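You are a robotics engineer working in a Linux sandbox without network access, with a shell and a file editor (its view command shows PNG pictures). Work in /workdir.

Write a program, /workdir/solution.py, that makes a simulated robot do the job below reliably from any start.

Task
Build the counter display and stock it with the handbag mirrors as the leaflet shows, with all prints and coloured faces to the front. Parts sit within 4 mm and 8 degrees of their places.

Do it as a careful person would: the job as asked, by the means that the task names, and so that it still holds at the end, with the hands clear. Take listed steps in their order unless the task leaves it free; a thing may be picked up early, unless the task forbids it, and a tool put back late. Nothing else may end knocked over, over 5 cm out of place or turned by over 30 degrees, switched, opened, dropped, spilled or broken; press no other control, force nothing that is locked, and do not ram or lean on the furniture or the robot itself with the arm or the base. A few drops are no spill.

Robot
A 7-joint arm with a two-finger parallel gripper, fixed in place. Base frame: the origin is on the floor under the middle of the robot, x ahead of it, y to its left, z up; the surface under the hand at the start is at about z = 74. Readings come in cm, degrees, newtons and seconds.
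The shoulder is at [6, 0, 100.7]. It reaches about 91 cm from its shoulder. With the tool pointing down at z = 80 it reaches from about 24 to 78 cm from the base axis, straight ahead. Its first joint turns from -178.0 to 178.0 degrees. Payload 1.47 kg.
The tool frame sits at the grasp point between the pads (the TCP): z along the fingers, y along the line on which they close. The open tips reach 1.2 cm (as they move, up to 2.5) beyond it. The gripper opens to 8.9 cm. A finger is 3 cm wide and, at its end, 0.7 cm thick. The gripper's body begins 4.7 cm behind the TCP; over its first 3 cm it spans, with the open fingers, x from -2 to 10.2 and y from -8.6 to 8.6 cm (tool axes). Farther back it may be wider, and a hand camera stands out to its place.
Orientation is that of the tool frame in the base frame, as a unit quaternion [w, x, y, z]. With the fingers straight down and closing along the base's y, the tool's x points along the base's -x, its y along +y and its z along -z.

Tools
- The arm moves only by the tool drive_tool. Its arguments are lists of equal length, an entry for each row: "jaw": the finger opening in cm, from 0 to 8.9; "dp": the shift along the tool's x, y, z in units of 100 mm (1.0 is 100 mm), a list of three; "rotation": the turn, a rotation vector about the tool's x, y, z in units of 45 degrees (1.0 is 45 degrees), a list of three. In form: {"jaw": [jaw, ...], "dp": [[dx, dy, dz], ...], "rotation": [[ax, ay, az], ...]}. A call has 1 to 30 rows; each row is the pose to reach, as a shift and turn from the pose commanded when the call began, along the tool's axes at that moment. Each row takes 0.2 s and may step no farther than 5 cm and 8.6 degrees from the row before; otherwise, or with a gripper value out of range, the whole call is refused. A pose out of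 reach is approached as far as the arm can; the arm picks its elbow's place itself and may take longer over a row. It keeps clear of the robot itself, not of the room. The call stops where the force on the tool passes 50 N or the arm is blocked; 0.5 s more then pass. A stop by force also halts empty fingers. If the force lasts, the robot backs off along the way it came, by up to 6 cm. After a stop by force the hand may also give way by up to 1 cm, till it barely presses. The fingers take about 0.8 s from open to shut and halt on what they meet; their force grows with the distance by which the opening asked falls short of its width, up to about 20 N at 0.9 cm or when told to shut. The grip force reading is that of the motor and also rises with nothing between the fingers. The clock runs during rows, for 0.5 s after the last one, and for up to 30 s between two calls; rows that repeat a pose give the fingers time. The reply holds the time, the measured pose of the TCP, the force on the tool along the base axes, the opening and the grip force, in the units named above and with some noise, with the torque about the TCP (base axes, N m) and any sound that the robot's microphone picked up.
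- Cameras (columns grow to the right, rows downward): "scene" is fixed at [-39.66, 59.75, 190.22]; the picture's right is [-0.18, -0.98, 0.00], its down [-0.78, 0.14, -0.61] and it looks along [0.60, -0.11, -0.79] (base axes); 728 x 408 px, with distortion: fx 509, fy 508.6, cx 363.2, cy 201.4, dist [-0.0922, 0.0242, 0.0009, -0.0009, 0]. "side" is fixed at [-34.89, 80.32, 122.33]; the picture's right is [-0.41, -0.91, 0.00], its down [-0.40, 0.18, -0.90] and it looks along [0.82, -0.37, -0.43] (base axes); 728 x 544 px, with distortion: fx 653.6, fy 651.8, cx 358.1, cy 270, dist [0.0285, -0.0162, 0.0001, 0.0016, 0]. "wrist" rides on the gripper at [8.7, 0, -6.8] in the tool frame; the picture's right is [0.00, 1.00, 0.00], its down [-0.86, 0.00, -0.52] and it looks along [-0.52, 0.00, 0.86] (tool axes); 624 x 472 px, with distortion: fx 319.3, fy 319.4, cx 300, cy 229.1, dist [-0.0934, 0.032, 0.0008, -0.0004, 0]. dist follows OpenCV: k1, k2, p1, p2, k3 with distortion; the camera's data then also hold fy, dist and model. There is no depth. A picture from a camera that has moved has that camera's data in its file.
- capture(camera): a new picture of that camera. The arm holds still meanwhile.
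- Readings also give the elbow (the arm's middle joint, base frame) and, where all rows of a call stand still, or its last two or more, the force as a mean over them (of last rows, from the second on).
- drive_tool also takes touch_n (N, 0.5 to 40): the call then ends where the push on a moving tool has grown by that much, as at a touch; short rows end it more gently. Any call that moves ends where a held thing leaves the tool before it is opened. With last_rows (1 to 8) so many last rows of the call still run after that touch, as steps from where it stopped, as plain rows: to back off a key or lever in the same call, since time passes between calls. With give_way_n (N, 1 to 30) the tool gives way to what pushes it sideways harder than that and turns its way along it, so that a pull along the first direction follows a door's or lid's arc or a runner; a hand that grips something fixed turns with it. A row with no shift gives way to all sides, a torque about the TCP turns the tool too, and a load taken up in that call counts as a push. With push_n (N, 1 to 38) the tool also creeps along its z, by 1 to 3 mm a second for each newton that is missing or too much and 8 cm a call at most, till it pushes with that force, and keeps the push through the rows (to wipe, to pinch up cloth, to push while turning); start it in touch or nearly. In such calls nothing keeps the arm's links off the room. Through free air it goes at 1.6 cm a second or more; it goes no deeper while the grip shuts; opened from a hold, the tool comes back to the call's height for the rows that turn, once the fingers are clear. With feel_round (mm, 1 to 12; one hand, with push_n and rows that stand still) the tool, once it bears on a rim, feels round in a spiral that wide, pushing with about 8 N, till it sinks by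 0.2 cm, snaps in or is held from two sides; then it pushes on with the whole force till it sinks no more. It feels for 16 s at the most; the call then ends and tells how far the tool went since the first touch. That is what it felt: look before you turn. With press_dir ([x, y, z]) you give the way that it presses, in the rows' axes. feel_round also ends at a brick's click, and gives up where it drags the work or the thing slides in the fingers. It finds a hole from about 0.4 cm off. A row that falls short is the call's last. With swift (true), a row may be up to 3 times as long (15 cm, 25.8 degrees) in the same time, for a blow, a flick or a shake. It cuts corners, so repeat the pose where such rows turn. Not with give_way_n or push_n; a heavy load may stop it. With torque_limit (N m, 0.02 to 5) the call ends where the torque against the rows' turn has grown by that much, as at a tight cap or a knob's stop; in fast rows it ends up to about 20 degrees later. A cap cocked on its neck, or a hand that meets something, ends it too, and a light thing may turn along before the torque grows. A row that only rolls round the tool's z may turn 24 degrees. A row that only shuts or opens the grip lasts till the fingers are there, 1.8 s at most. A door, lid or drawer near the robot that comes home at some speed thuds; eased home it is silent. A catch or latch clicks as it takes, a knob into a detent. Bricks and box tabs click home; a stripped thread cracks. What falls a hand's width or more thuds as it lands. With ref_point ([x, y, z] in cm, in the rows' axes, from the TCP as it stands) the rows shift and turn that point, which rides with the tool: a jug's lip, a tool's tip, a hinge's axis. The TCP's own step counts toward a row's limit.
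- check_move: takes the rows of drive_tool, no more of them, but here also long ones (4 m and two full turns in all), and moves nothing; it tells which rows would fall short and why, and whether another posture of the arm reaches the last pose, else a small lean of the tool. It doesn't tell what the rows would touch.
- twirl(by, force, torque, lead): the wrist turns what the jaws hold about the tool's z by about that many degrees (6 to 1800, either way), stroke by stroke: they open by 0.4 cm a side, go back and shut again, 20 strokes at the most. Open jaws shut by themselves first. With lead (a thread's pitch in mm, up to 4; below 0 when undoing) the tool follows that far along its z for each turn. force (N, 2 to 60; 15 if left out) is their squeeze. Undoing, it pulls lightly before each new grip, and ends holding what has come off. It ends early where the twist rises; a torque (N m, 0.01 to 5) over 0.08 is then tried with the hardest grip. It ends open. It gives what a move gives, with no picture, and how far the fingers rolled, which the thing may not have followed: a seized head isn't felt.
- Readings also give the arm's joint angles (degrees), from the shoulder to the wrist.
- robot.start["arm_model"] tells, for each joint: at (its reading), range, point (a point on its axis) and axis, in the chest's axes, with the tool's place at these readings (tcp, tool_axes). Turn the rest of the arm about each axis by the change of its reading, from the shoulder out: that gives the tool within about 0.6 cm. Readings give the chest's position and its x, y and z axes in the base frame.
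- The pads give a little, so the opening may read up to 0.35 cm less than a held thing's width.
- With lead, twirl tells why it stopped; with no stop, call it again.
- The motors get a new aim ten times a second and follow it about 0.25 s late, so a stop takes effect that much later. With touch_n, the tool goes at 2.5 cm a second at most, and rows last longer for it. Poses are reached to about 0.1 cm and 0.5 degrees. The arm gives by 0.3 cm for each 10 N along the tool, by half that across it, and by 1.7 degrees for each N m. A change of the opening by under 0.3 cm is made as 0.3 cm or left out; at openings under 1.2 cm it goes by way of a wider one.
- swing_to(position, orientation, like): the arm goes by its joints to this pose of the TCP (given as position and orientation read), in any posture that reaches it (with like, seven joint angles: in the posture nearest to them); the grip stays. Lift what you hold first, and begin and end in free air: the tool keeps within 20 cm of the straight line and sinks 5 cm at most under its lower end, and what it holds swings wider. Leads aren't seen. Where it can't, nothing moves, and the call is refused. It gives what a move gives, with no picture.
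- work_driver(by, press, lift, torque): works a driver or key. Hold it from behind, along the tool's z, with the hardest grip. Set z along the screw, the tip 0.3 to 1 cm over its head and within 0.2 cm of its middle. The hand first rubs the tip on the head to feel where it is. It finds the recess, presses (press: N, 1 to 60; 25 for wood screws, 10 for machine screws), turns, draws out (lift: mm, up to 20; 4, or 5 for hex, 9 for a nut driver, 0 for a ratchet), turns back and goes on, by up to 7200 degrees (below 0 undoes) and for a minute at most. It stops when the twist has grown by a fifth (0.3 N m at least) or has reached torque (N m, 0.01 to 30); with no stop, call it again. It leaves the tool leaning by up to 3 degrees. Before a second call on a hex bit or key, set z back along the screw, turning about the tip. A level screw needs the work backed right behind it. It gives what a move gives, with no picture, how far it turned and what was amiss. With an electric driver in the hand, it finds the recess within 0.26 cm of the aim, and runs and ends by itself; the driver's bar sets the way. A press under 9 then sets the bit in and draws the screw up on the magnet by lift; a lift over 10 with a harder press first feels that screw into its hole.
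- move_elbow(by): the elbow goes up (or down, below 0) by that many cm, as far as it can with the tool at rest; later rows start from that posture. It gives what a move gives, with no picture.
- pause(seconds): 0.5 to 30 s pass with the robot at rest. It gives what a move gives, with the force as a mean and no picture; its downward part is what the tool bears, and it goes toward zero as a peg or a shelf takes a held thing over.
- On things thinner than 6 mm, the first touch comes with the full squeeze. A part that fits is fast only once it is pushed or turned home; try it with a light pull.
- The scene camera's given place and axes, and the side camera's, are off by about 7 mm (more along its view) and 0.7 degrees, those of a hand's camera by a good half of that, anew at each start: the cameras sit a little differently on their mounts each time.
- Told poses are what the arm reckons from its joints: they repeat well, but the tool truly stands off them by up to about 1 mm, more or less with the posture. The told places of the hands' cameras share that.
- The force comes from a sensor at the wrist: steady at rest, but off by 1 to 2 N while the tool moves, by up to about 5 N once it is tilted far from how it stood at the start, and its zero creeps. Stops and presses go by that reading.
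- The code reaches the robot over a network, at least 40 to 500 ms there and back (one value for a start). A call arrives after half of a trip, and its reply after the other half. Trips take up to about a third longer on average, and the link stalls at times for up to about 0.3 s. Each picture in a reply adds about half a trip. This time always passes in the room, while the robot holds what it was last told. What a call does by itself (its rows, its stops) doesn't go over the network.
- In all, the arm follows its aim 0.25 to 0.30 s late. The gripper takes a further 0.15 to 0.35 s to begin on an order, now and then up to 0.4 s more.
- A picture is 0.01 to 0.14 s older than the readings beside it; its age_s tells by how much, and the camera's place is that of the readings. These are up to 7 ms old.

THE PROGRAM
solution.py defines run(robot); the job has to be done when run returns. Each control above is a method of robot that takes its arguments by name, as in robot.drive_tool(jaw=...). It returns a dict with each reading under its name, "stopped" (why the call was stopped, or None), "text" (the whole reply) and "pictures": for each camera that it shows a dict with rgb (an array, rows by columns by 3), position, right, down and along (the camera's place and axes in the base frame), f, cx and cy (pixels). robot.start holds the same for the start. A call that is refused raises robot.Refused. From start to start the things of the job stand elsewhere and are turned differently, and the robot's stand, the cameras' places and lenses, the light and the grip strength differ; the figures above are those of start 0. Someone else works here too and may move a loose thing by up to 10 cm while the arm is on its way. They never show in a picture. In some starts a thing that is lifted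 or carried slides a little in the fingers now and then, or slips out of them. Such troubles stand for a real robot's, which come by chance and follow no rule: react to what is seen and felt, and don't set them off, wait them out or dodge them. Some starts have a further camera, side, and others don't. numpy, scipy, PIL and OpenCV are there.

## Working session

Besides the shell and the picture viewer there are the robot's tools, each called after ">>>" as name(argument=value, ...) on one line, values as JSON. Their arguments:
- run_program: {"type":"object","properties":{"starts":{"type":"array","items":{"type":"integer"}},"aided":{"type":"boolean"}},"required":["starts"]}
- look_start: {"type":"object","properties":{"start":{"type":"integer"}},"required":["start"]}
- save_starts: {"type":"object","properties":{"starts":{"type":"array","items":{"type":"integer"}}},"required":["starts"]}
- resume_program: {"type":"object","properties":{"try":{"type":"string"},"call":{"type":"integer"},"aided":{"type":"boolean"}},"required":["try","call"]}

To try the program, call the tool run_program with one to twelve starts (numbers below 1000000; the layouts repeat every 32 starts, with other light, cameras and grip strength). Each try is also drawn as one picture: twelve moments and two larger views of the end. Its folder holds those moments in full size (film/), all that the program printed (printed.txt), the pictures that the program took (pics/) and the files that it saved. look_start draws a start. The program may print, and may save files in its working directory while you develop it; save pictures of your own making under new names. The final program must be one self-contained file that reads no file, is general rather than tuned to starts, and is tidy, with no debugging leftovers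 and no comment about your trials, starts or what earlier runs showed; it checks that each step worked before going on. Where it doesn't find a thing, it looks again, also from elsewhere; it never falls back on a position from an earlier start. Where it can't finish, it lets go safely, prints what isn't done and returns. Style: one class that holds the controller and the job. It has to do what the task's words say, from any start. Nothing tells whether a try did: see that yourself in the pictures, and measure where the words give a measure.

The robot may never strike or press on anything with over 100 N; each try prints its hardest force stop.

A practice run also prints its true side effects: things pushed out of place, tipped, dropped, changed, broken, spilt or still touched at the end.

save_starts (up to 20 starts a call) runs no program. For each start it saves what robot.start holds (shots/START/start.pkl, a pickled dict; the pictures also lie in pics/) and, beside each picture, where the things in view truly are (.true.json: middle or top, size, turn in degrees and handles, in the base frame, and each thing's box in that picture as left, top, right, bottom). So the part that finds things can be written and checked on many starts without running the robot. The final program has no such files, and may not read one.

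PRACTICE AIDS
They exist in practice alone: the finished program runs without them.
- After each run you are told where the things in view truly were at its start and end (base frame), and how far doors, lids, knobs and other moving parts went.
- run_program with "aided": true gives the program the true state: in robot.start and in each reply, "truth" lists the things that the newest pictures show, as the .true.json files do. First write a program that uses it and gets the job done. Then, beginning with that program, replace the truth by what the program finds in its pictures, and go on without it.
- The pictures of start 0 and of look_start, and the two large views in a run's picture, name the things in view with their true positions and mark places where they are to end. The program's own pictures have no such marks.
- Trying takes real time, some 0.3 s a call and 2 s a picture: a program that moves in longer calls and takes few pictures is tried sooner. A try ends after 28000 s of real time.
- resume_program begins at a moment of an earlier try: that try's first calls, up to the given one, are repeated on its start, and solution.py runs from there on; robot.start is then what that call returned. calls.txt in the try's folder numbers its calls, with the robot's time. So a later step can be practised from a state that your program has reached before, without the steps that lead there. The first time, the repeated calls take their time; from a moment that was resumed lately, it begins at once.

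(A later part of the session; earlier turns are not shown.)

```bash
cd /workdir && sed -n 420,760p dev/core.py
```

```text
                step += spare * (spare @ wish) * 1.5
            if np.abs(step).max() < 0.002:
                break
            joints = np.clip(joints + step * min(1, 0.4 / np.abs(step).max()), low, high)
        return joints if np.linalg.norm(error) < 0.15 else None

    def strain(self, joints):
        """How awkward a posture is: a swung elbow, a stretched arm, joints near their stops."""
        near = np.clip(0.45 - np.minimum(joints - self.arm.range[:, 0], self.arm.range[:, 1] - joints), 0, None)
        return joints[2] ** 2 + 0.3 * joints[4] ** 2 + 8 * near @ near + 6 * max(0, 0.7 - joints[3]) ** 2

    def posture(self, goal):
        """The least awkward joints that reach the goal, or None."""
        flange = apply(goal, [0, 0, -24.7]) - self.shoulder
        if np.linalg.norm(flange) > 72.5:
            return None
        azimuth = heading(flange)
        roll = (azimuth - heading(goal[:3, 1]) + 90) % 360 - 180
        seeds = [(0, roll)] if abs(roll) < 150 else [(40, 150), (-40, -150), (0, roll)]
        found = [self.inverse(goal, np.array([azimuth - 0.7 * swivel, 10, swivel, 95, 0, 75, wrist]) * DEG)
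                 for swivel, wrist in seeds]
        return min((q for q in found if q is not None), key=self.strain, default=None)

    # ------------------------------------------------------------ moving

    def take_reply(self, reply):
        w, x, y, z = reply["orientation"]
        self.hand.rel = twist(np.r_[reply["position"], Rotation.from_quat([x, y, z, w]).as_rotvec()])
        self.joints = np.array(reply["joint angles"]) * DEG
        self.gap = reply["finger_gap"]
        self.force = np.array(reply.get("mean force", reply["ft_force"]))
        self.stopped = reply["stopped"]
        return reply

    @property
    def tool(self):
        return self.hand.rel

    def follow(self, poses, **options):
        """Drive through the poses; False if the arm was stopped on the way."""
        for first in range(0, len(poses), 30):
            path = [self.aim, *poses[first:first + 30]]
            rows = np.array([untwist(inv(self.aim) @ p) for p in path[1:]])
            self.take_reply(self.robot.drive_tool(
                jaw=[self.jaw] * len(rows), dp=(rows[:, :3] / 10).tolist(),
                rotation=(rows[:, 3:] / (45 * DEG)).tolist(), **options))
            self.aim = path[-1]
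            if self.stopped:
                way = [p for a, b in zip(path, path[1:]) for p in between(a, b, np.linspace(0, 1, 20))]
                self.aim = min(way, key=lambda p: np.linalg.norm((p - self.tool)[:3]))
            if np.any(np.array(apart(self.aim, self.tool)) > (0.6, 2.5)):
                self.aim = self.tool
            if self.stopped:
                return False
        return True

    def glide(self, goal, pace=3.0, **options):
        """Move straight to the goal, by at most pace cm a row, and come to rest there."""
        distance, angle = apart(self.aim, goal)
        n = int(max(distance / pace, angle / 6.0)) + 1
        shares = np.arange(1, n + 1) / n
        if n > 1 and pace > 1:
            shares = np.cumsum(np.r_[0.5, np.ones(n - 1), 0.5]) / n
        return self.follow(between(self.aim, goal, [*shares, 1]), **options)

    def set_jaw(self, opening):
        self.jaw = float(opening)
        self.follow([self.aim])

    def clearance(self, poses, obstacles, gap=None, load=None):
        """Smallest gap between the obstacles and the hand, with its load, at these poses."""
        body = hand_boxes(self.gap if gap is None else gap)
        if load is None:
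            load = [t.rel @ t.model.solid for t in self.riders(self.hand)]
        body = np.concatenate([body, *load])
        return gap_between((np.array(poses)[:, None] @ body).reshape(-1, 4, 4), obstacles)

    def link_clearance(self, postures, obstacles):
        boxes = []
        for joints in postures:
            points = self.forward(joints)[1]
            boxes += [beam(points[3], points[4], 6.5), beam(points[4], points[6], 5.0)]
        return gap_between(np.array(boxes), obstacles)

    def raised(self, pose, joints, height):
        """The pose lifted to a height, and drawn in as far as the arm's reach needs."""
        if pose[2, 3] >= height:
            return pose, joints
        inward = unit((self.shoulder - pose[:3, 3]) * [1, 1, 0])
        for draw in range(0, 28, 3):
            lifted = frame(*inward * draw + [0, 0, height - pose[2, 3]]) @ pose
            found = self.inverse(lifted, joints)
            if found is not None and found[3] > min(joints[3] - 0.05, 0.5):
                return lifted, found
        return None, None

    def route(self, goal, end):
        """Lift-off pose and joints, and those over the goal, of the lowest clear swing; or None."""
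        obstacles, best = self.obstacles(), (0.0, None)
        ends = [min(1.5, self.clearance([p], obstacles) - 0.3) for p in (self.tool, goal)]
        for height in np.arange(min(self.tool[2, 3], goal[2, 3]), self.table + 56, 4.0):
            (start, first), (over, last) = self.raised(self.tool, self.joints, height), self.raised(goal, end, height)
            if start is None or over is None:
                continue
            if any(self.clearance(between(low, high, np.linspace(0, 1, 14)), obstacles) < need
                   for low, high, need in zip((self.tool, goal), (start, over), ends)):
                continue
            postures = np.linspace(first, last, 3 + int(np.abs((last - first) * [1, 1, 1, 1, 0.5, 0.5, 0.3]).max() / 0.03))
            room = min(self.clearance([self.forward(q)[0] for q in postures], obstacles),
                       self.link_clearance(postures[::3], obstacles) + 1)
            if room > 4.0:
                return start, first, over, last
            if room > best[0] + 0.5:
                best = room, (start, first, over, last)
        return best[1]

    def swing(self, goal, end):
        """Go by the joints, in legs short enough to stay close to the planned arc."""
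        legs = int(np.abs(end - self.joints)[:4].max() / (65 * DEG)) + 1
        for joints in np.linspace(self.joints, end, legs + 1)[1:]:
            pose = goal if np.allclose(joints, end) else self.forward(joints)[0]
            x, y, z, w = Rotation.from_matrix(pose[:3, :3]).as_quat().tolist()
            try:
                self.take_reply(self.robot.swing_to(position=pose[:3, 3].tolist(), orientation=[w, x, y, z],
                                                    like=(joints / DEG).tolist()))
                self.aim = self.tool if self.stopped else pose
            except self.robot.Refused:
                n = int(np.abs(joints - self.joints).sum() / (4 * DEG)) + 2
                self.follow([self.forward(q)[0] for q in np.linspace(self.joints, joints, n)[1:]])
            if self.stopped:
                return False
        return True

    def travel(self, goal):
        """Bring the hand to the goal, clear of everything that is known."""
        end = self.posture(goal)
        if end is None:
            raise Trouble("a pose is out of reach")
        obstacles = self.obstacles()
        need = min(2.0, self.clearance([self.tool, goal], obstacles) - 0.3)
        if np.abs(end - self.joints).max() < 35 * DEG and \
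                self.clearance(between(self.tool, goal, np.linspace(0, 1, 20)), obstacles) > need:
            done = self.glide(goal)
        else:
            route = self.route(goal, end)
            if route is None:
                raise Trouble("there is no clear way")
            start, _, over, last = route
            done = (apart(self.tool, start)[0] < 0.3 or self.glide(start)) and self.swing(over, last) and self.glide(goal)
        if not done or apart(self.tool, goal)[0] > 1.0:
            raise Trouble(f"the arm did not arrive ({self.stopped})")

    # ------------------------------------------------------------ pictures and model fitting

    def view_from(self, picture, on_hand):
        told = np.eye(4)
        u, _, vt = np.linalg.svd(np.array([picture["right"], picture["down"], picture["along"]]).T)
        told[:3] = np.c_[u @ vt, picture["position"]]
        rgb = np.asarray(picture["rgb"])
        linear = cv2.GaussianBlur((rgb.astype(np.float32) / 255) ** 2.2, (0, 0), 0.65)
        return SimpleNamespace(
            rgb=rgb, linear=linear, told=told, on_hand=on_hand, tool=told @ inv(MOUNT) if on_hand else self.tool,
            gap=self.gap, focal=np.array([picture["f"], picture.get("fy", picture["f"])]),
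            centre=np.array([picture["cx"], picture["cy"]]), dist=picture.get("dist", np.zeros(5)), maps=None)

    def snap(self, camera="wrist"):
        view = self.view_from(self.robot.capture(camera=camera)["pictures"][camera], camera == "wrist")
        self.hand.rel = view.tool
        return view

    def camera(self, view):
        return view.told @ self.mount_error if view.on_hand else view.told

    def project(self, view, points, border=3):
        """Pixels of the points, and which of them are in the picture."""
        local = apply(inv(self.camera(view)), points)
        x, y = (local[..., k] / np.maximum(local[..., 2], 0.1) for k in (0, 1))
        k1, k2, p1, p2 = view.dist[:4]
        r = np.minimum(x * x + y * y, 4)
        gain = 1 + k1 * r + k2 * r * r
        pixels = np.stack([x * gain + 2 * p1 * x * y + p2 * (r + 2 * x * x),
                           y * gain + p1 * (r + 2 * y * y) + 2 * p2 * x * y], -1) * view.focal + view.centre
        size = np.array(view.rgb.shape[1::-1])
        return pixels, (local[..., 2] > 1) & ((pixels > border) & (pixels < size - 1 - border)).all(-1)

    def blockers(self, view, but=()):
        """Boxes that hide things in this view."""
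        boxes = [view.tool @ grown(hand_boxes(view.gap)[:-2], 0.12)]
        for thing in self.things:
            if not any(thing is b for b in but):
                pose = view.tool @ thing.rel if thing.on is self.hand else self.pose(thing)
                boxes.append(pose @ grown(thing.model.boxes, 0.08))
        return np.concatenate(boxes)

    def outline(self, view, edges, boxes):
        """The edge samples that the view shows: points, pixels, normals and pixel gradients."""
        camera = self.camera(view)
        points = edges[:, :3] + edges[:, 6:] * unit(np.cross(edges[:, 3:6], edges[:, :3] - camera[:3, 3]))
        pixels, shown = self.project(view, points, 5)
        along = self.project(view, points + 0.01 * edges[:, 3:6])[0] - pixels
        scale = 0.01 * view.focal[0] / np.linalg.norm(points - camera[:3, 3], axis=1)
        shown &= np.linalg.norm(along, axis=1) > 0.2 * scale
        shown[shown] = ~hidden(points[shown], camera[:3, 3], boxes)
        points, pixels, normals = points[shown], pixels[shown], unit(along[shown]) @ [[0, 1], [-1, 0]]
        trust = np.ones(len(points))
        if len(points):
            i, j = cKDTree(pixels).query_pairs(7, output_type="ndarray").T
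            across = np.abs(((pixels[i] - pixels[j]) * normals[i]).sum(1))
            crowded = (np.abs((normals[i] * normals[j]).sum(1)) > 0.97) & (across > 0.5) & (across < 2.8)
            trust[np.r_[i[crowded], j[crowded]]] = 0.2
        slope = np.stack([self.project(view, points + 0.01 * axis)[0] - pixels for axis in np.eye(3)], 2) / 0.01
        return SimpleNamespace(points=points, pixels=pixels, normals=normals, slope=slope, trust=trust)

    @staticmethod
    def pixel_motion(seen, axes):
        """Pixel shift of each sample per unit of shift and turn along the given frame's axes."""
        spin = np.cross(axes[:3, :3].T[None], (seen.points - axes[:3, 3])[:, None]).transpose(0, 2, 1)
        return np.concatenate([seen.slope @ axes[:3, :3], seen.slope @ spin], 2)

    @staticmethod
    def nearest_edges(view, seen, reach):
        """Offset (px) along each normal to the likeliest edge in the picture, and its strength, 0 to 1."""
        steps = np.arange(-np.ceil(reach) - 1, np.ceil(reach) + 1.1, 0.5)
        across = seen.pixels[:, None] + seen.normals[:, None] * steps[:, None]
        along = seen.normals[:, None] @ [[0, 1], [-1, 0]]
        profile = sum(cv2.remap(view.linear, (across + k * along).astype(np.float32), None, cv2.INTER_LINEAR,
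                                borderMode=cv2.BORDER_REPLICATE) for k in (-2, -1, 0, 1, 2)) / 5
        rise = profile[:, 2:] - profile[:, :-2]
        contrast = 116 * np.linalg.norm(rise / (profile[:, 2:-2].max(1, keepdims=True) * 0.1 + profile[:, 1:-1] + 0.004) ** 0.545, axis=2)
        rise, steps = np.linalg.norm(rise, axis=2), steps[1:-1]
        peak = (rise[:, 1:-1] >= rise[:, :-2]) & (rise[:, 1:-1] > rise[:, 2:])
        merit = peak * contrast[:, 1:-1] / (contrast[:, 1:-1] + 20) * np.exp(-(steps[1:-1] / reach) ** 2)
        rows, best = np.arange(len(merit)), merit.argmax(1) + 1
        before, top, after = (rise[rows, best + k] for k in (-1, 0, 1))
        offset = steps[best] + np.clip(0.25 * (before - after) / np.minimum(before - 2 * top + after, -1e-9), -0.5, 0.5)
        strength = contrast[rows, best] * (merit.max(1) > 0)
        return offset, strength ** 2 / (strength ** 2 + 25)

    @staticmethod
    def edge_maps(view):
        """Edge evidence for eight directions of the normal, at three degrees of blur."""
        if view.maps is None:
            image = cv2.GaussianBlur(view.rgb.astype(np.float32), (0, 0), 0.9)
            gx, gy = (cv2.Sobel(image, cv2.CV_32F, *d, scale=1 / 8) for d in ((1, 0), (0, 1)))
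            xx, xy, yy = (gx * gx).sum(2), (gx * gy).sum(2), (gy * gy).sum(2)
            angle, strength = np.arctan2(2 * xy, xx - yy), (xx + yy) / (xx + yy + 60)
            view.maps = np.empty((3, 8, *angle.shape), np.float16)
            for k in range(8):
                layer = strength * np.clip(np.cos(angle - k * np.pi / 4), 0, 1) ** 3
                clutter = cv2.blur(layer, (31, 31))
                for level, blur in enumerate((4.0, 2.0, 0.8)):
                    view.maps[level, k] = cv2.GaussianBlur(layer, (0, 0), blur) - 0.7 * clutter
        return view.maps

    def best_shift(self, sights, spread):
        """Search the spread for the small motion that lays the samples on the most edges."""
        tracks = []
        for view, seen, motion in sights:
            pick = self.random.permutation(len(motion))[:160]
            layer = np.round(np.arctan2(*seen.normals[pick].T[::-1]) / (np.pi / 8)).astype(int) % 8
            tracks.append((self.edge_maps(view), layer, seen.pixels[pick], motion[pick], seen.trust[pick] ** 0.3))
        total = sum(track[4].sum() for track in tracks)
        shifts = np.r_[np.zeros((1, 6)), self.random.uniform(-2.2, 2.2, (4000, 6)) * spread]
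        for level, keep, scatter in ((0, 60, 0.35), (1, 30, 0.18), (1, 15, 0.08), (2, 8, 0.04), (2, 1, 0)):
            score = -0.004 * ((shifts / spread) ** 2).sum(1)
            for maps, layer, pixels, motion, trust in tracks:
                spots = np.clip(pixels[:, :, None] + motion @ shifts.T + 0.5, 0, np.array(maps.shape[:1:-1])[:, None] - 1).astype(int)
                score += trust @ maps[level, layer[:, None], spots[:, 1], spots[:, 0]].astype(np.float32) / total
            shifts = shifts[np.argsort(-score)[:keep]]
            best = shifts[0]
            shifts = np.r_[shifts, np.repeat(shifts, 1500 // keep, 0) + self.random.normal(0, scatter, (1500 // keep * keep, 6)) * spread]
        return best

    def fit(self, group, views, spread, axes=None, start=None, calibrate=False):
        """Fit group[0], with the other things of the group riding along, to the views.

        spread is the doubt in its pose (cm and degrees) along the axes, which are its own
        unless given; for a held thing, poses are in the tool frame. Returns the pose, the share
        of edges found, how many were in sight, and the doubt that remains.
        """
        thing, held = group[0], group[0].on is self.hand
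        rels = [inv(self.pose(thing)) @ self.pose(t) for t in group]
        edges = np.vstack([moved(rel, t.model.edges) for rel, t in zip(rels, group)])
        boxes = grown(np.concatenate([rel @ t.model.boxes for rel, t in zip(rels, group)]), -0.015)
        pose = prior = start if start is not None else thing.rel if held else self.pose(thing)
        axes = prior if axes is None else axes
        spread = np.array(spread, float) * [1, 1, 1, DEG, DEG, DEG]
        doubt = np.r_[spread, 0.4, 0.4, 0.5, 0.6 * DEG, 0.6 * DEG, 0.6 * DEG] if calibrate else spread
        others = [self.blockers(view, group) for view in views]

        def sights():
            for view, blockers in zip(views, others):
                origin = view.tool if held else np.eye(4)
                seen = self.outline(view, moved(origin @ pose, edges), np.concatenate([origin @ pose @ boxes, blockers]))
                if len(seen.points):
                    yield view, seen, self.pixel_motion(seen, origin @ axes)

        first = list(sights())
        if sum(len(motion) for _, _, motion in first) < 12:
            return SimpleNamespace(pose=pose, share=0.0, count=0, doubt=np.diag(spread ** 2))
        blur = max(np.percentile(np.linalg.norm(motion * spread, axis=(1, 2)), 80) for _, _, motion in first)
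        if blur > 2.5 and not calibrate:
            pose = axes @ twist(self.best_shift(first, spread)) @ inv(axes) @ pose
        for reach in (6, 5, 4, 3, 2, 2) if calibrate else (4, 3, 2, 1.6, 1.6):
            rows, offsets, weights, trust = [np.zeros((0, len(doubt)))], [[]], [[]], [[]]
            for view, seen, motion in sights():
                lead = np.zeros(seen.pixels.shape)
                if reach == 6:
                    lead = motion @ self.best_shift([(view, seen, motion)], np.array([0.7, 0.7, 0.5, 0.005, 0.005, 0.015]))
                if calibrate:
                    motion = np.concatenate([motion, -self.pixel_motion(seen, self.camera(view))], 2)
                seen.pixels += lead
                offset, strength = self.nearest_edges(view, seen, reach)
                offset += (lead * seen.normals).sum(1)
                rows.append((seen.normals[:, :, None] * motion).sum(1))
                offsets.append(offset), weights.append(strength), trust.append(seen.trust)
            rows, offsets, weights, trust = (np.concatenate(v) for v in (rows, offsets, weights, trust))
            drift = np.r_[untwist(inv(axes) @ pose @ inv(prior) @ axes), untwist(self.mount_error)][:len(doubt)]
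            step = np.zeros(len(doubt))
            for _ in range(4):
                miss = offsets - rows @ step
                weight = weights * trust / (1 + (miss / (0.3 * reach)) ** 2) ** 1.5 / (0.6 ** 2 * max(1, len(rows) / 150))
                normal = rows.T @ (rows * weight[:, None]) + np.diag(doubt ** -2)
                step = np.linalg.solve(normal, rows.T @ (weight * offsets) - drift / doubt ** 2)
            pose = axes @ twist(step[:6]) @ inv(axes) @ pose
            if calibrate:
                self.mount_error = self.mount_error @ twist(step[6:])
        share = (trust * weights * np.exp(-(miss / 1.1) ** 4)).sum() / max(trust.sum(), 1)
        return SimpleNamespace(pose=pose, share=share, count=len(rows), doubt=np.linalg.inv(normal)[:6, :6])

    def vantage(self, target, azimuth, pitch, distance):
        """Tool pose from which the hand camera looks at the target, pitch degrees down."""
        tool = downward(azimuth, 58.84 - pitch)
        camera = tool @ MOUNT
        return frame(*(np.asarray(target) - camera[:3, 2] * distance - camera[:3, 3])) @ tool

    # ------------------------------------------------------------ finding things

    def overview(self, azimuths, radius=47.0):
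        """Pictures from high above the counter, in these directions from the shoulder."""
        views = []
```

```bash
cd /workdir && sed -n 760,1060p dev/core.py
```

```text
        views = []
        for azimuth in azimuths:
            spot = apply(frame(*self.shoulder[:2], self.table, azimuth), [radius + 9, 0, 0])
            self.travel(self.vantage(spot, azimuth + 180, 100, 52))
            views.append(self.snap())
        return views

    def colours_at(self, view, points, but=()):
        """Colours, taken against the counter, of those of the points that the view shows."""
        pixels, shown = self.project(view, points)
        shown &= ~hidden(points, self.camera(view)[:3, 3], self.blockers(view, but))
        columns, rows = np.round(pixels[shown]).astype(int).T
        return log_colour(view.linear[rows, columns]) - self.counter

    def read_counter(self, views):
        """Take the commonest near-grey colour at the counter's height as the reference for all colours."""
        angle, radius = self.random.uniform((-40 * DEG, 40), (60 * DEG, 80), (4000, 2)).T
        points = np.c_[radius * np.cos(angle), radius * np.sin(angle), np.full(len(angle), self.table)]
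        colours = np.vstack([self.colours_at(view, points) for view in views]) + self.counter
        near = (np.abs(colours[:, 1:]) < 0.55).all(1)
        for _ in range(5):
            self.counter = np.median(colours[near], 0)
            near = (np.abs(colours - self.counter) < (0.35, 0.08, 0.08)).all(1)

    def probes(self, thing, rest):
        """Points in the thing and points beside it, as it lies in the given way."""
        if thing.kind in ("leaflet", "plan"):
            return thing.model.probes
        boxes = rest @ (thing.model.boxes[1:] if thing.kind == "header" else thing.model.boxes)
        low, high = corners(boxes).min((0, 1)), corners(boxes).max((0, 1))
        points = self.random.uniform(low - (2.5, 2.5, 0), high + (2.5, 2.5, 0), (20000, 3))
        pitch = 0.5 if high[2] - low[2] < 3 else 1.0 if high[2] - low[2] < 7 else 4.0
        points[:, 2] = high[2] - 0.15 - pitch * ((high[2] - points[:, 2]) // pitch)
        points = points[points[:, 2] > max(low[2], high[2] - 1 if pitch < 1 else 0)]
        riders = [rest @ inv(self.pose(thing)) @ self.pose(t) @ t.model.boxes for t in self.family(thing)[1:]]
        if riders:
            points = points[~hidden(points, np.array([0, 0, 500.0]), np.concatenate(riders))]
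        beside = within(points, grown(boxes, 2.0)) & ~within(points, grown(boxes, 0.7))
        return points[within(points, boxes)][:90], points[beside][:90]

    def propose(self, thing, views, rest, centre, radius, count):
        """Poses near the centre at which the pictures have the thing's colours in its shape."""
        inside, beside = self.probes(thing, rest)
        points = np.r_[inside, beside]
        weights = np.r_[np.full(len(inside), 1 / len(inside)), np.full(len(beside), -1 / len(beside))]
        margin, size = int(2 * np.linalg.norm(points[:, :2], axis=1).max()) + 2, int(4 * radius)
        span = (np.arange(size + 2 * margin) - margin) / 2 - radius
        grid = np.stack(np.meshgrid(span + centre[0], span + centre[1], indexing="ij"), -1)
        layers = {z: np.zeros((2, *grid.shape[:2]), np.float32) for z in set(points[:, 2])}
        for view in views:
            colours = log_colour(view.linear) - self.counter
            match = np.max([likeness(colours, name) for name in LOOKS[thing.kind]], 0)
            image = np.dstack([match, np.ones(match.shape)]).astype(np.float32)
            for outline in self.project(view, corners(view.tool @ grown(hand_boxes(view.gap)[:10], 0.2)))[0]:
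                cv2.fillConvexPoly(image, cv2.convexHull(outline.astype(np.int32)), (0, 0))
            for z, layer in layers.items():
                coarse = grid[::4, ::4]
                pixels = self.project(view, np.dstack([coarse, np.full(coarse.shape[:2], self.table + z)]))[0]
                index = np.dstack(np.indices(grid.shape[:2], np.float32)[::-1] / 4)
                pixels = cv2.remap(pixels.astype(np.float32), index, None, cv2.INTER_LINEAR, borderMode=cv2.BORDER_REPLICATE)
                layer += np.moveaxis(cv2.remap(image, pixels, None, cv2.INTER_LINEAR), 2, 0)
        layers = {z: match / (seen + 0.1) for z, (match, seen) in layers.items()}
        best, best_yaw = np.zeros((2, size, size), np.float32)
        for yaw in range(0, 360, 5):
            score = np.zeros((size, size), np.float32)
            cells = np.round(2 * apply(turn("z", yaw), points)[:, :2]).astype(int) + margin
            for (i, j), z, weight in zip(cells, points[:, 2], weights.astype(np.float32)):
                score += weight * layers[z][i:i + size, j:j + size]
            best_yaw[score > best] = yaw
            best = np.maximum(best, score)
        spots, found = grid[margin:-margin, margin:-margin], []
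        best[np.abs(np.linalg.norm(spots - self.shoulder[:2], axis=2) - 60) > 42] = 0
        while len(found) < count and best.max() > 0.12:
            peak = np.unravel_index(best.argmax(), best.shape)
            place = frame(*spots[peak], self.table, best_yaw[peak])
            found.append((best[peak], place @ rest))
            extent = np.maximum(np.abs(inside[:, :2]).max(0) * 0.6, 2.0)
            best[(np.abs((spots - spots[peak]) @ place[:2, :2]) < extent).all(2)] = 0
        return found

    def locate(self, thing, views, centre=(35, 8), radius=78):
        """Look for a thing that stands on the counter, away from all that is known; whether it was found."""
        group, options = self.family(thing), []
        others = grown(self.obstacles(group)[:-1], -0.5)
        if thing.kind == "header":
            others = grown(self.obstacles(group + self.of_kind("sign rack"))[:-1], -0.5)
        for score, pose in self.propose(thing, views, np.eye(4), centre, radius, 14):
            if len(options) >= 8 or options and score < 0.5 * options[0][1] or gap_between(pose @ thing.model.boxes, others) < 0:
                continue
            for spin in (0, 180) if thing.kind in ("base", "parts rack", "sign rack") else (0,):
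                thing.rel = pose @ turn("z", spin)
                fit = self.fit(group, views, (0.6, 0.6, 0.3 if thing.kind == "header" else 0.1, 0.3, 0.3, 2))
                options.append((fit.share * min(1, fit.count / 60), score, fit.pose))
        share, score, thing.rel = max(options, key=lambda o: o[0] + 0.5 * o[1], default=(0, 0, NOWHERE))
        self.report = sorted([(round(o[0], 2), round(float(o[1]), 2)) for o in options])[::-1][:4]
        if share < 0.4:
            thing.rel = NOWHERE
        return share >= 0.4

    # ------------------------------------------------------------ keeping track

    def refresh(self, thing, view):
        """Update the place of a thing that stands on the counter, with all that it carries."""
        group = self.family(thing)
        fit = self.fit(group, [view], (0.25, 0.25, 0.06, 0.15, 0.15, 1.0))
        if fit.share < 0.5:
            raise Trouble(f"the {thing.kind} is not where it was")
        thing.rel = fit.pose

    def refine(self, thing, view):
        """Update the place of a part within the play of its seat; the share of its edges that are found."""
        fit = self.fit(self.family(thing), [view], (0.08, 0.08, 0.03, 0.4, 0.4, 0.6))
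        if fit.share > 0.45:
            self.put(thing, fit.pose, thing.on)
        return fit.share

    def check_hold(self, part, view):
        """Measure how the part lies in the fingers."""
        fit = self.fit([part], [view], (0.05, 0.08, 0.015, 0.4, 0.2, 0.5), self.grip.pinch, self.hold)
        slid = self.fit([part], [view], (0.5, 0.1, 0.5, 0.7, 6, 1.0), self.grip.pinch, self.hold)
        if slid.share > fit.share + 0.15:
            fit = slid
        part.rel = fit.pose

    # ------------------------------------------------------------ planning a grasp

    def seat_pose(self, seat):
        """Where the part is to stand, from the present places of the things that carry it."""
        poses = [self.pose(host.part) @ rel for host, rel in seat.hosts]
        if len(poses) == 1:
            return poses[0]
        left, right = (p[:3, 3] for p in poses)
        return frame(*(left + right) / 2, heading(right - left))

    def station_cost(self, tool, part, grip, opening, obstacles):
        """How hard it is to stand at this pose, to come and go along the fingers, and to lift the part."""
        back = tool @ frame(z=-STANDOFF)
        lifted = frame(z=DEPTH[part.kind] + 1.5) @ tool
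        room = min(self.clearance(between(tool, back, [0, 0.3, 0.6, 1]), obstacles, opening, []),
                   self.clearance([lifted], obstacles, grip.width, []))
        joints = self.posture(tool) if room > 0.02 else None
        if joints is None or any(self.inverse(pose, joints) is None for pose in (back, lifted)):
            return np.inf
        if self.link_clearance([joints], obstacles) < 0.5:
            return np.inf
        return 0.5 * self.strain(joints) + 0.25 / (room + 0.05) + 2 * max(0, 0.5 - room)

    def stances(self, part):
        """Poses in which a part can be gripped, with the extra opening and cost; a header may be tipped."""
        pose = self.pose(part)
        yield pose, 0.0, 0.0
        if part.kind == "header" and part.on is None and pose[2, 2] > 0.9:
            for tip in (-26, -18, -10, 10, 18, 26):
                foot = frame(y=-0.6 * np.sign(tip))
                yield pose @ foot @ turn("x", tip) @ inv(foot), 0.17 * abs(tip), 1 + 0.05 * abs(tip)

    def choose(self, parts, targets):
        """The best part, grip and target among those that the arm can carry out; or None."""
        options = []
        for part in parts:
            for (pose, extra, cost), grip in product(self.stances(part), GRIPS[part.kind]):
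                pick = pose @ grip.tool
                for target in targets if pick[2, 2] < -0.6 else ():
                    down = -(target[2, :3] @ grip.tool[:3, 2])
                    if down > 0.6:
                        options.append(SimpleNamespace(
                            part=part, stance=inv(self.pose(part)) @ pose, grip=grip, pick=pick, target=target,
                            opening=grip.opening + extra, cost=cost + grip.cost + 5 * (2 - down + pick[2, 2])))
        best, known = None, {}
        for option in sorted(options, key=lambda o: o.cost):
            if best and option.cost + 0.15 > best.cost:
                break
            part, grip = option.part, option.grip
            if gap_between(grip.tool @ hand_boxes(grip.width + 0.3), part.model.solid) < 0.05:
                continue
            entry = apply(option.target, [[0, 0, DEPTH[part.kind] + 0.3]])
            eye = (option.target @ grip.tool @ MOUNT)[:3, 3]
            option.cost += 1.0 * (part.kind == "post" and hidden(entry, eye, self.obstacles([part]))[0])
            for tool, opening in ((option.pick, option.opening), (option.target @ grip.tool, grip.opening)):
                key = (tool.round(1) + 0.0).tobytes(), opening
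                if option.cost < np.inf and key not in known:
                    known[key] = self.station_cost(tool, part, grip, opening, self.obstacles([part]))
                option.cost += known.get(key, 0)
            if option.cost < (best.cost if best else np.inf):
                best = option
        return best

    # ------------------------------------------------------------ taking and placing

    def plan_for(self, seat):
        parts = [t for t in self.things if t.kind == seat.kind and not t.placed]
        targets = [self.seat_pose(seat) @ turn("z", a) for a in SYMMETRY.get(seat.kind, [0])]
        plan = self.choose(parts, targets)
        if plan is None:
            raise Trouble(f"no way to take a {seat.kind}")
        plan.spin = inv(self.seat_pose(seat)) @ plan.target
        return plan

    def pick(self, plan):
        """Take the part as planned and lift it out."""
        part, grip = plan.part, plan.grip

        def aim():
            view = self.snap()
            self.refresh(self.root(part), view)
            if part.on is not None and self.refine(part, view) < 0.35:
                raise Trouble(f"the {part.kind} is not in its place")
            return self.pose(part) @ plan.stance @ grip.tool

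        self.set_jaw(plan.opening)
        self.travel(plan.pick @ frame(z=-STANDOFF))
        goal = aim()
        self.glide(goal @ frame(z=-STANDOFF + 2))
        if not self.glide(goal, 0.5, touch_n=6):
            self.glide(goal @ frame(z=-STANDOFF))
            raise Trouble(f"the fingers met something beside the {part.kind}")
        self.glide(aim(), 1.0)
        self.set_jaw(0)
        if abs(self.gap - grip.width) > 0.4:
            self.let_go(plan.opening)
            raise Trouble(f"the fingers missed the {part.kind}")
        offset = untwist(inv(self.tool @ grip.pinch) @ self.pose(part) @ plan.stance @ grip.tool @ grip.pinch)
        part.on, part.rel = self.hand, grip.pinch @ twist(offset * [1, 0, 1, 0, 1, 0]) @ inv(grip.tool @ grip.pinch)
        self.grip, self.hold = grip, part.rel
        if not self.glide(frame(z=DEPTH[part.kind] + 1.5) @ self.aim, 0.6):
            raise Trouble(f"the {part.kind} did not come up ({self.stopped})")

    def let_go(self, opening):
        self.set_jaw(opening)
        self.glide(self.aim @ frame(z=-STANDOFF), 1.5)

    def insert(self, part, seat, spin):
        """Carry the part over its seat and lower it till it stands."""
        depth = DEPTH[part.kind]

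        def above(height, offset=(0, 0)):
            return self.seat_pose(seat) @ frame(*offset, height) @ spin @ inv(part.rel)

        def look():
            view = self.snap()
            self.refresh(self.base, view)
            for host, _ in seat.hosts:
                if host.part is not self.base:
                    self.refine(host.part, view)
            self.check_hold(part, view)

        self.travel(above(depth + 5))
        look()
        self.glide(above(depth + 3.5))
        self.glide(above(depth + 0.7), 1.0)
        for offset in ((0, 0), (0, 0), (0, 0.12), (0, -0.12), (0.12, 0), (-0.12, 0)):
            look()
            if apart(self.tool, above(depth + 0.7))[1] > 0.45:
                self.glide(above(depth + 0.7), 1.0)
            miss = (self.seat_pose(seat) @ frame(*offset) - self.pose(part))[:3, 3]
            home = frame(*miss + (self.tool - self.aim)[:3, 3]) @ self.aim
            self.glide(frame(z=depth + 0.4) @ home, 1.0)
            self.glide(frame(z=-0.5) @ home, 0.1, touch_n=3)
            short = (inv(self.seat_pose(seat)) @ self.pose(part))[2, 3]
            if short < 0.45:
                return
            self.glide(above(depth + 0.7), 0.5)
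        raise Trouble(f"the {part.kind} does not go in")

    def install(self, seat):
        plan = self.plan_for(seat)
        part = plan.part
        self.pick(plan)
        self.insert(part, seat, plan.spin)
        self.put(part, self.seat_pose(seat), seat.hosts[0][0].part if len(seat.hosts) == 1 else self.base)
        self.let_go(plan.grip.opening)
        view = self.snap()
        self.refresh(self.base, view)
        self.refine(part, view)
        seat.part, part.placed = part, True

    def list_seats(self):
        """The leaflet's steps in their order: each part's name and kind, and where it stands on what."""
        seats = []

        def add(name, kind, *hosts):
            seats.append(SimpleNamespace(name=name, kind=kind, hosts=hosts, part=None))
            return seats[-1]

        base, hands = SimpleNamespace(part=self.base), (("left", -1), ("right", 1))
        sides = [add(f"{name} side", "side", (base, frame(11.2 * s, 0, DECK + 0.1))) for name, s in hands]
        steps = {level: add(f"{level} step", "step", *[(side, frame(0, y, z)) for side in sides])
                 for level, (y, z) in zip(("bottom", "middle", "top"), LEDGES)}
        posts = [add(f"{name} post", "post", (base, frame(8.5 * s, 8, DECK - DEPTH["post"]))) for name, s in hands]
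        add("price ticket", "ticket", (base, frame(0, -8.2, DECK - DEPTH["ticket"])))
        add("header sign", "header", *[(post, frame(z=16.3)) for post in posts])
        for level, colours in ROWS.items():
            for colour, x in zip(colours, (-6.7, 0, 6.7)):
                add(f"{colour} mirror of the {level} row", colour, (steps[level], frame(x, 0, 0.6)))
        return seats
```

```bash
cd /workdir && for f in hooks exp2 exp4 mock vs tr t_loc t_prop; do echo "#### $f"; cat dev/$f.py; done; cat dev/build.sh; cat tmp/tab.py
```

```text
#### hooks


# ======== development hooks
import pickle, time, os
np.set_printoptions(precision=3, suppress=True, linewidth=170)
def p6(T):
    d = untwist(T); return np.round(np.r_[d[:3], d[3:] / DEG], 2).tolist()
class Dev(DisplayBuilder):
    nv = 0
    def take_reply(self, r):
        self.last = r
        extra = [l for l in r['text'].split('\n') if l.split(':')[0] not in r or 'sound' in l.split(':')[0] or 'heard' in l]
        if extra or r['stopped']: print('   reply t', r['t'], (r['stopped'] or '')[:70], extra)
        return super().take_reply(r)
    def glide(self, goal, pace=3.0, **o):
        r = super().glide(goal, pace, **o)
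        if 'touch_n' in o and getattr(self, 'verbose', 1): print('     glide', pace, o, 'err', p6(frame(*(self.tool[:3,3]-goal[:3,3])) @ twist(np.r_[0,0,0,untwist(self.tool @ inv(goal))[3:]])), 'F', self.force)
        return r
    def choose(self, parts, targets):
        t0 = time.time(); p = super().choose(parts, targets)
        if p: print(f" plan {p.part.kind} cost {p.cost:.2f} grip {p6(p.grip.tool @ p.grip.pinch)[:3]} look {np.round(p.grip.tool[:3,0],2)} z {np.round(p.grip.tool[:3,2],2)} open {p.opening} {time.time()-t0:.1f}s")
        return p
    def set_jaw(self, o):
        super().set_jaw(o)
        if o == 0: print('     shut', self.gap, self.last['grip_force'], self.force)
    def insert(self, part, seat, spin):
        super().insert(part, seat, spin); print('     seated', p6(inv(self.seat_pose(seat) @ spin) @ self.pose(part)))
    def snap(self, camera='wrist'):
        v = super().snap(camera); v.n = self.nv; self.nv += 1
        os.makedirs('v', exist_ok=True)
        ix = lambda t: None if t is None else -1 if t is self.hand else [i for i, u in enumerate(self.things) if u is t][0]
        pickle.dump(dict(view={k: x for k, x in vars(v).items() if k not in ('linear', 'maps')}, mount=self.mount_error, table=self.table, t=self.last['t'],
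                         things=[(t.kind, t.rel, ix(t.on), t.placed) for t in self.things]), open(f'v/{v.n:03d}.pkl', 'wb'))
        return v
    def fit(self, group, views, spread, axes=None, start=None, calibrate=False):
        t0 = time.time(); th = group[0]
        before = start if start is not None else th.rel if th.on is self.hand else self.pose(th)
        r = super().fit(group, views, spread, axes, start, calibrate)
        ax = before if axes is None else axes
        if getattr(self, 'quiet', 0): return r
        print(f"   fit {th.kind}{'*' if th.on is self.hand else ''}+{len(group)-1} v{[getattr(v,'n',-1) for v in views]} share {r.share:.2f} n {r.count} d {p6(inv(ax) @ r.pose @ inv(before) @ ax)} sd {np.round(np.sqrt(np.diag(r.doubt))/[1,1,1,DEG,DEG,DEG],2).tolist()} {time.time()-t0:.1f}s")
        return r
    def from_truth(self):
        import sys; sys.path.insert(0, '/workdir/tmp')
        T = self.robot.start['truth']
        T = T if isinstance(T, list) else T['things']
        g = lambda n: [t for t in T if t['name'] == n]
        P = lambda t, z=None: frame(t['centre'][0], t['centre'][1], t['foot_top_z'][0] if z is None else z, t['yaw'])
        self.base = self.add('base', P(g('display base')[0]))
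        for t in g('slotted step'): self.add('step', P(t))
        s = sorted(g('stepped side'), key=lambda t: t['centre'][1])[0]
        r = self.add('parts rack', P(s, 74) @ frame(-7))
        for x in (7, 2): self.add('side', frame(x, 0, 2.6), r)
        for x, y in ((-3.5, -1), (-6.7, 3.8)): self.add('post', frame(x, y, .6), r)
        r = self.add('sign rack', P(g('price ticket')[0], 74) @ frame(0, 2.5)); self.add('ticket', frame(0, -2.5, .9), r)
        self.add('header', P(g('header sign')[0]))
        M = g('handbag mirror'); c = np.mean([t['centre'] for t in M], 0)
        r = self.add('mirror rack', frame(c[0], c[1], 74, M[0]['yaw']) @ frame(3.75))
        for k, y in (('yellow', -4.2), ('blue', 0), ('pink', 4.2)):
            for x in (7.5, 0, -7.5): self.add(k, frame(x, y, .6), r)

import builtins as _b, sys as _s
_log = open('log.txt', 'w')
def print(*a):
    _b.print(*a, file=_log, flush=True)
    if str(a[0]).startswith('!'): _b.print(*a)
#### exp2
def run(robot):
    b = Dev(robot); b.from_truth()
    b.add('leaflet', frame(68.36, -19.45, 74, -78.66)); b.add('plan', frame(69.3, 17, 74, -85))
    c = b.pose(b.base)[:3, 3] + [0, 0, 2]; V = []
    for az, pitch, d in ((40, 50, 27), (100, 80, 27), (180, 55, 24), (-100, 60, 30)):
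        b.travel(b.vantage(c, az, pitch, d)); V.append(b.snap())
    r = b.fit([b.base], V, (.2, .2, .3, .1, .1, .7), calibrate=True); b.base.rel = r.pose
    print(p6(b.mount_error), p6(r.pose)); b.table = r.pose[2, 3]
    for seat in b.list_seats():
        print('==', seat.name, b.last['t'])
        b.install(seat)
#### exp4
def run(robot):
    b = Dev(robot)
    b.glide(frame(z=10) @ b.aim)
    b.overview((-55, -25, 5, 35, 65, 95))
#### mock
"""kinematic stand-in for the robot: moves exactly, pictures are the start's"""
import pickle, sys, numpy as np
sys.path.insert(0,'/workdir/tmp'); sys.path.insert(0,'/workdir/dev')
import core as C
from core import *
from tab import truth
class Mock:
    class Refused(Exception): pass
    def __init__(s,n):
        s.start=pickle.load(open(f'/workdir/shots/{n}/start.pkl','rb')); s.start['truth']=truth(n)
        s.k=C.DisplayBuilder(s); s.q=s.k.joints.copy(); s.T=s.k.forward(s.q)[0]; s.gap=8.9; s.t=0; s.width=0
    def reply(s):
        x,y,z,w=Rotation.from_matrix(s.T[:3,:3]).as_quat()
        return {'t':round(s.t,1),'text':'t: 0','stopped':None,'position':s.T[:3,3].tolist(),'orientation':[w,x,y,z],'joint angles':(s.q/DEG).tolist(),'finger_gap':s.gap,'ft_force':[0,0,0],'moment':[0,0,0],'grip_force':0}
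    def drive_tool(s,jaw,dp,rotation,**k):
        assert len(jaw)<=30; O=s.T
        for d,r in zip(dp,rotation):
            T=O@twist(np.r_[np.array(d)*10,np.array(r)*45*DEG]); a,b=apart(s.T,T); assert a<5 and b<8.6,(a,b); s.T=T; s.t+=.2
        q=s.k.inverse(s.T,s.q)
        if q is None: print('   MOCK: unreachable',s.T[:3,3])
        else: s.q=q
        s.gap=max(jaw[-1],s.width if jaw[-1]==0 else 0); s.t+=.7; return s.reply()
    def swing_to(s,position,orientation,like):
        w,x,y,z=orientation; s.T=twist(np.r_[position,Rotation.from_quat([x,y,z,w]).as_rotvec()]); q=np.array(like)*DEG; s.t+=1+np.abs(q-s.q).max()/.5; s.q=q; return s.reply()
    def capture(s,camera):
        p=dict(s.start['pictures'][camera])
        if camera=='wrist':
            c=s.T@MOUNT; p.update(position=c[:3,3],right=c[:3,0],down=c[:3,1],along=c[:3,2])
        return {'pictures':{camera:p}}
#### vs
"""contact sheet of a run's saved views: vs.py RUN "[ids]" [cols] [scale] [overlay]"""
import sys, glob, pickle, numpy as np, cv2
sys.path.insert(0,'/workdir/dev'); sys.path.insert(0,'/workdir/tmp')
import core as C
from core import *
from types import SimpleNamespace as NS
class R:
    start=pickle.load(open('/workdir/shots/16/start.pkl','rb'))
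def rundir(r):
    r=str(r).split('_'); return sorted(glob.glob(f'/workdir/runs/{int(r[0]):03d}_start'+(r[1] if len(r)>1 else '*')))[0]
def load(r,n,b=None):
    d=pickle.load(open(f'{rundir(r)}/v/{n:03d}.pkl','rb'))
    b=b or DisplayBuilder(R); v=NS(**d['view']); v.maps=None
    v.linear=cv2.GaussianBlur((v.rgb.astype(np.float32)/255)**2.2,(0,0),0.65)
    b.mount_error=d['mount']; b.table=d['table']; b.hand.rel=v.tool; b.things=[]; b.gap=v.gap
    for k,rel,on,pl in d['things']: b.add(k,rel).placed=pl
    for t,(k,rel,on,pl) in zip(b.things,d['things']): t.on=None if on is None else b.hand if on==-1 else b.things[on]
    return b,v
def draw(b,v,sc=1,things=None,crop=None):
    im=v.rgb; x0=y0=0
    if crop is not None: x0,y0,x1,y1=crop; im=im[y0:y1,x0:x1]
    im=cv2.resize(im,None,fx=sc,fy=sc,interpolation=cv2.INTER_CUBIC if sc>1 else cv2.INTER_AREA)
    for t in (b.things if things is None else things):
        P=b.pose(t); s=b.outline(v,moved(P,t.model.edges),np.concatenate([P@grown(t.model.boxes,-.015),b.blockers(v,[t])]))
        for p in s.pixels: cv2.circle(im,tuple((((p-[x0,y0]+.5)*sc-.5)*16).astype(int).tolist()),12 if sc>1.5 else 6,(0,255,0),-1,cv2.LINE_AA,4)
    return im
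def sheet(ims,cols,path='/workdir/tmp/a.png'):
    h=max(i.shape[0] for i in ims); w=max(i.shape[1] for i in ims)
    S=np.zeros((h*((len(ims)+cols-1)//cols),w*cols,3),np.uint8)
    for k,i in enumerate(ims): S[k//cols*h:k//cols*h+i.shape[0],k%cols*w:k%cols*w+i.shape[1]]=i
    cv2.imwrite(path,S[...,::-1])
if __name__=='__main__':
    a=sys.argv; ids=list(eval(a[2])); cols=int(a[3]) if len(a)>3 else 3; sc=float(a[4]) if len(a)>4 else 1; ov=int(a[5]) if len(a)>5 else 0
    crop=eval(a[6]) if len(a)>6 else None
    ims=[]
    for n in ids:
        b,v=load(a[1],n); im=draw(b,v,sc,None if ov else [],crop); im=np.ascontiguousarray(im)
        cv2.putText(im,str(n),(5,18),0,.6,(255,0,0),2); ims.append(im)
    sheet(ims,cols)
def ortho(b,v,P,x0,x1,y0,y1,res=60,grid=True):
    """plane z=0 of P"""
    X,Y=np.meshgrid(np.arange(x0,x1,1/res),np.arange(y1,y0,-1/res))
    px,ok=b.project(v,apply(P,np.stack([X,Y,0*X],-1)))
    im=cv2.remap(v.rgb,px.astype(np.float32),None,cv2.INTER_CUBIC); im[~ok]=0
    im=(255*(im/255.)**.7).astype(np.uint8)
    if grid:
        for x in np.arange(np.ceil(x0*2)/2,x1,.5):
            for y in np.arange(np.ceil(y0*2)/2,y1,.5): cv2.circle(im,(int(round((x-x0)*res)),int(round((y1-y)*res))),2 if x%1==0 and y%1==0 else 1,(0,255,0) if x*y else (255,0,0),-1)
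    return im
#### tr
from vs import *
from tab import truth
def from_truth(b,s):
    T=truth(s); b.things=[]
    g = lambda n: [t for t in T if t['name'] == n]
    P = lambda t, z=None: frame(t['centre'][0], t['centre'][1], t['foot_top_z'][0] if z is None else z, t['yaw'])
    b.base = b.add('base', P(g('display base')[0]))
    for t in g('slotted step'): b.add('step', P(t))
    S=g('stepped side'); c=np.mean([t['centre'] for t in S],0)
    r = b.add('parts rack', frame(c[0],c[1],74,S[0]['yaw']) @ frame(-4.5))
    for x in (7, 2): b.add('side', frame(x, 0, 2.6), r)
    for x, y in ((-3.5, -1), (-6.7, 3.8)): b.add('post', frame(x, y, .6), r)
    r = b.add('sign rack', P(g('price ticket')[0], 74) @ frame(0, 2.5)); b.add('ticket', frame(0, -2.5, .9), r)
    h=b.add('header', P(g('header sign')[0]))
    if h.rel[2,3]>74.3: b.put(h,h.rel,r)
    M = g('handbag mirror'); c = np.mean([t['centre'] for t in M], 0)
    r = b.add('mirror rack', frame(c[0], c[1], 74, M[0]['yaw']) @ frame(3.75))
    for k, y in (('yellow', -4.2), ('blue', 0), ('pink', 4.2)):
        for x in (7.5, 0, -7.5): b.add(k, frame(x, y, .6), r)
def builder(s):
    class R: start=pickle.load(open(f'/workdir/shots/{s}/start.pkl','rb'))
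    return DisplayBuilder(R),R.start
#### t_loc
from tr import *
import time
np.set_printoptions(precision=2,suppress=True,linewidth=200)
for s in eval(sys.argv[1]):
    r=f'{sys.argv[2] if len(sys.argv)>2 else 14}_{s}'
    V=[load(r,n)[1] for n in range(6)]; b=load(r,0)[0]; from_truth(b,s%32); TR=[(t.kind,b.pose(t)) for t in b.things]; b.things=[]
    b.read_counter(V); o=f'{s} '; t0=time.time()
    for k in ('base','leaflet','plan','parts rack','mirror rack','sign rack','step','step','step','header'):
        t=b.add(k,NOWHERE)
        for kk,rel in CONTENTS.get(k,[]): b.add(kk,rel,t)
        ok=b.locate(t,V); P=t.rel
        if k=='base':
            f=b.fit([t],V,(.5,.5,.05,.1,.1,1),calibrate=True); P=t.rel=f.pose; o+=f'cal {f.share:.2f} {untwist(b.mount_error)*[1,1,1,57,57,57]}'
        e=[(np.linalg.norm((P-T)[:2,3]),(heading(P[:,0])-heading(T[:,0])+90)%360-90) for kk,T in TR if kk==k]
        e=min(e) if e else None
        o+=f'\n  {k} '+('' if ok else 'MISSING ')+('(%.1f,%.0f) '%e if e else f'[{P[0,3]:.0f},{P[1,3]:.0f},{heading(P[:,0]):.0f}] ')+' '.join(f'{a}/{c}' for a,c in b.report[:3])
    print(o.replace('\n  step',' | step').replace('\n  plan',' | plan').replace('\n  mirror',' | mirror').replace('\n  header',' | header').replace('\n  leaflet',' | leaflet'),f'{time.time()-t0:.0f}s',flush=True)
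#### t_prop
from tr import *
import time
np.set_printoptions(precision=2,suppress=True,linewidth=200)
for s in eval(sys.argv[1]):
    V=[load(f'14_{s}',n)[1] for n in range(6)]; b=load(f'14_{s}',0)[0]; from_truth(b,s); TR=[(t.kind,b.pose(t)) for t in b.things]; b.things=[]
    b.read_counter(V); o=f'{s} '; t0=time.time()
    for k in eval(sys.argv[2]):
        t=b.add(k,frame(0,0,-100)); o+=f'\n  {k}: '
        for sc,P in b.propose(t,V,np.eye(4),(35,8),78,4):
            e=[(np.linalg.norm((P-T)[:2,3]),(heading(P[:,0])-heading(T[:,0])+90)%180-90) for kk,T in TR if kk==k]
            o+=f'{sc:.2f}'+('(%.1f,%.0f) '%min(e) if e else f'[{P[0,3]:.0f},{P[1,3]:.0f},{heading(P[:,0]):.0f}] ')
    print(o,f'{time.time()-t0:.0f}s')
#!/bin/bash
cd /workdir
if [ -n "$1" ]; then cat dev/core.py dev/hooks.py dev/$1.py > solution.py; else cp dev/core.py solution.py; fi
python3 -m py_compile solution.py && wc -l solution.py; date
import json,glob,numpy as np
def truth(s):
    T={}
    for f in glob.glob(f'/workdir/shots/{s}/pics/*.true.json'):
        for t in json.load(open(f))['things']:
            T[(t['name'],tuple(t['centre']))]=t
    return list(T.values())
if __name__=='__main__':
  names=set()
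  for s in range(32):
    T=truth(s)
    o=f'{s:2d} '
    for n in ['display base','stepped side','sign post','slotted step','header sign','price ticket']:
        o+=n.split()[-1][:4]+':'
        for t in T:
            names.add((t['name'],tuple(t['size'])))
            if t['name']==n:
                c=t['centre']; o+=f"({np.hypot(c[0],c[1]):.0f}@{np.degrees(np.arctan2(c[1],c[0])):.0f},{t['yaw']:.0f})" if n!='sign post' else f"({np.hypot(c[0],c[1]):.0f})"
        o+=' '
    M=[t for t in T if t['name']=='handbag mirror']
    o+=f"mir {len(M)} r {min(np.hypot(*t['centre'][:2]) for t in M):.0f}-{max(np.hypot(*t['centre'][:2]) for t in M):.0f} @{np.mean([np.degrees(np.arctan2(t['centre'][1],t['centre'][0])) for t in M]):.0f} yaw {set(t['yaw'] for t in M)}" if M else ''
    o+=' z0 %s'%[t['foot_top_z'] for t in T if t['name']=='display base']
    print(o)
  print(names)
```

```bash
cd /workdir && python3 dev/vs.py 14_3 "range(6)" 3 1 0 && cp tmp/a.png tmp/b.png && python3 dev/vs.py 14_9 "range(6)" 3 1 0
```

```text
(no output)
```

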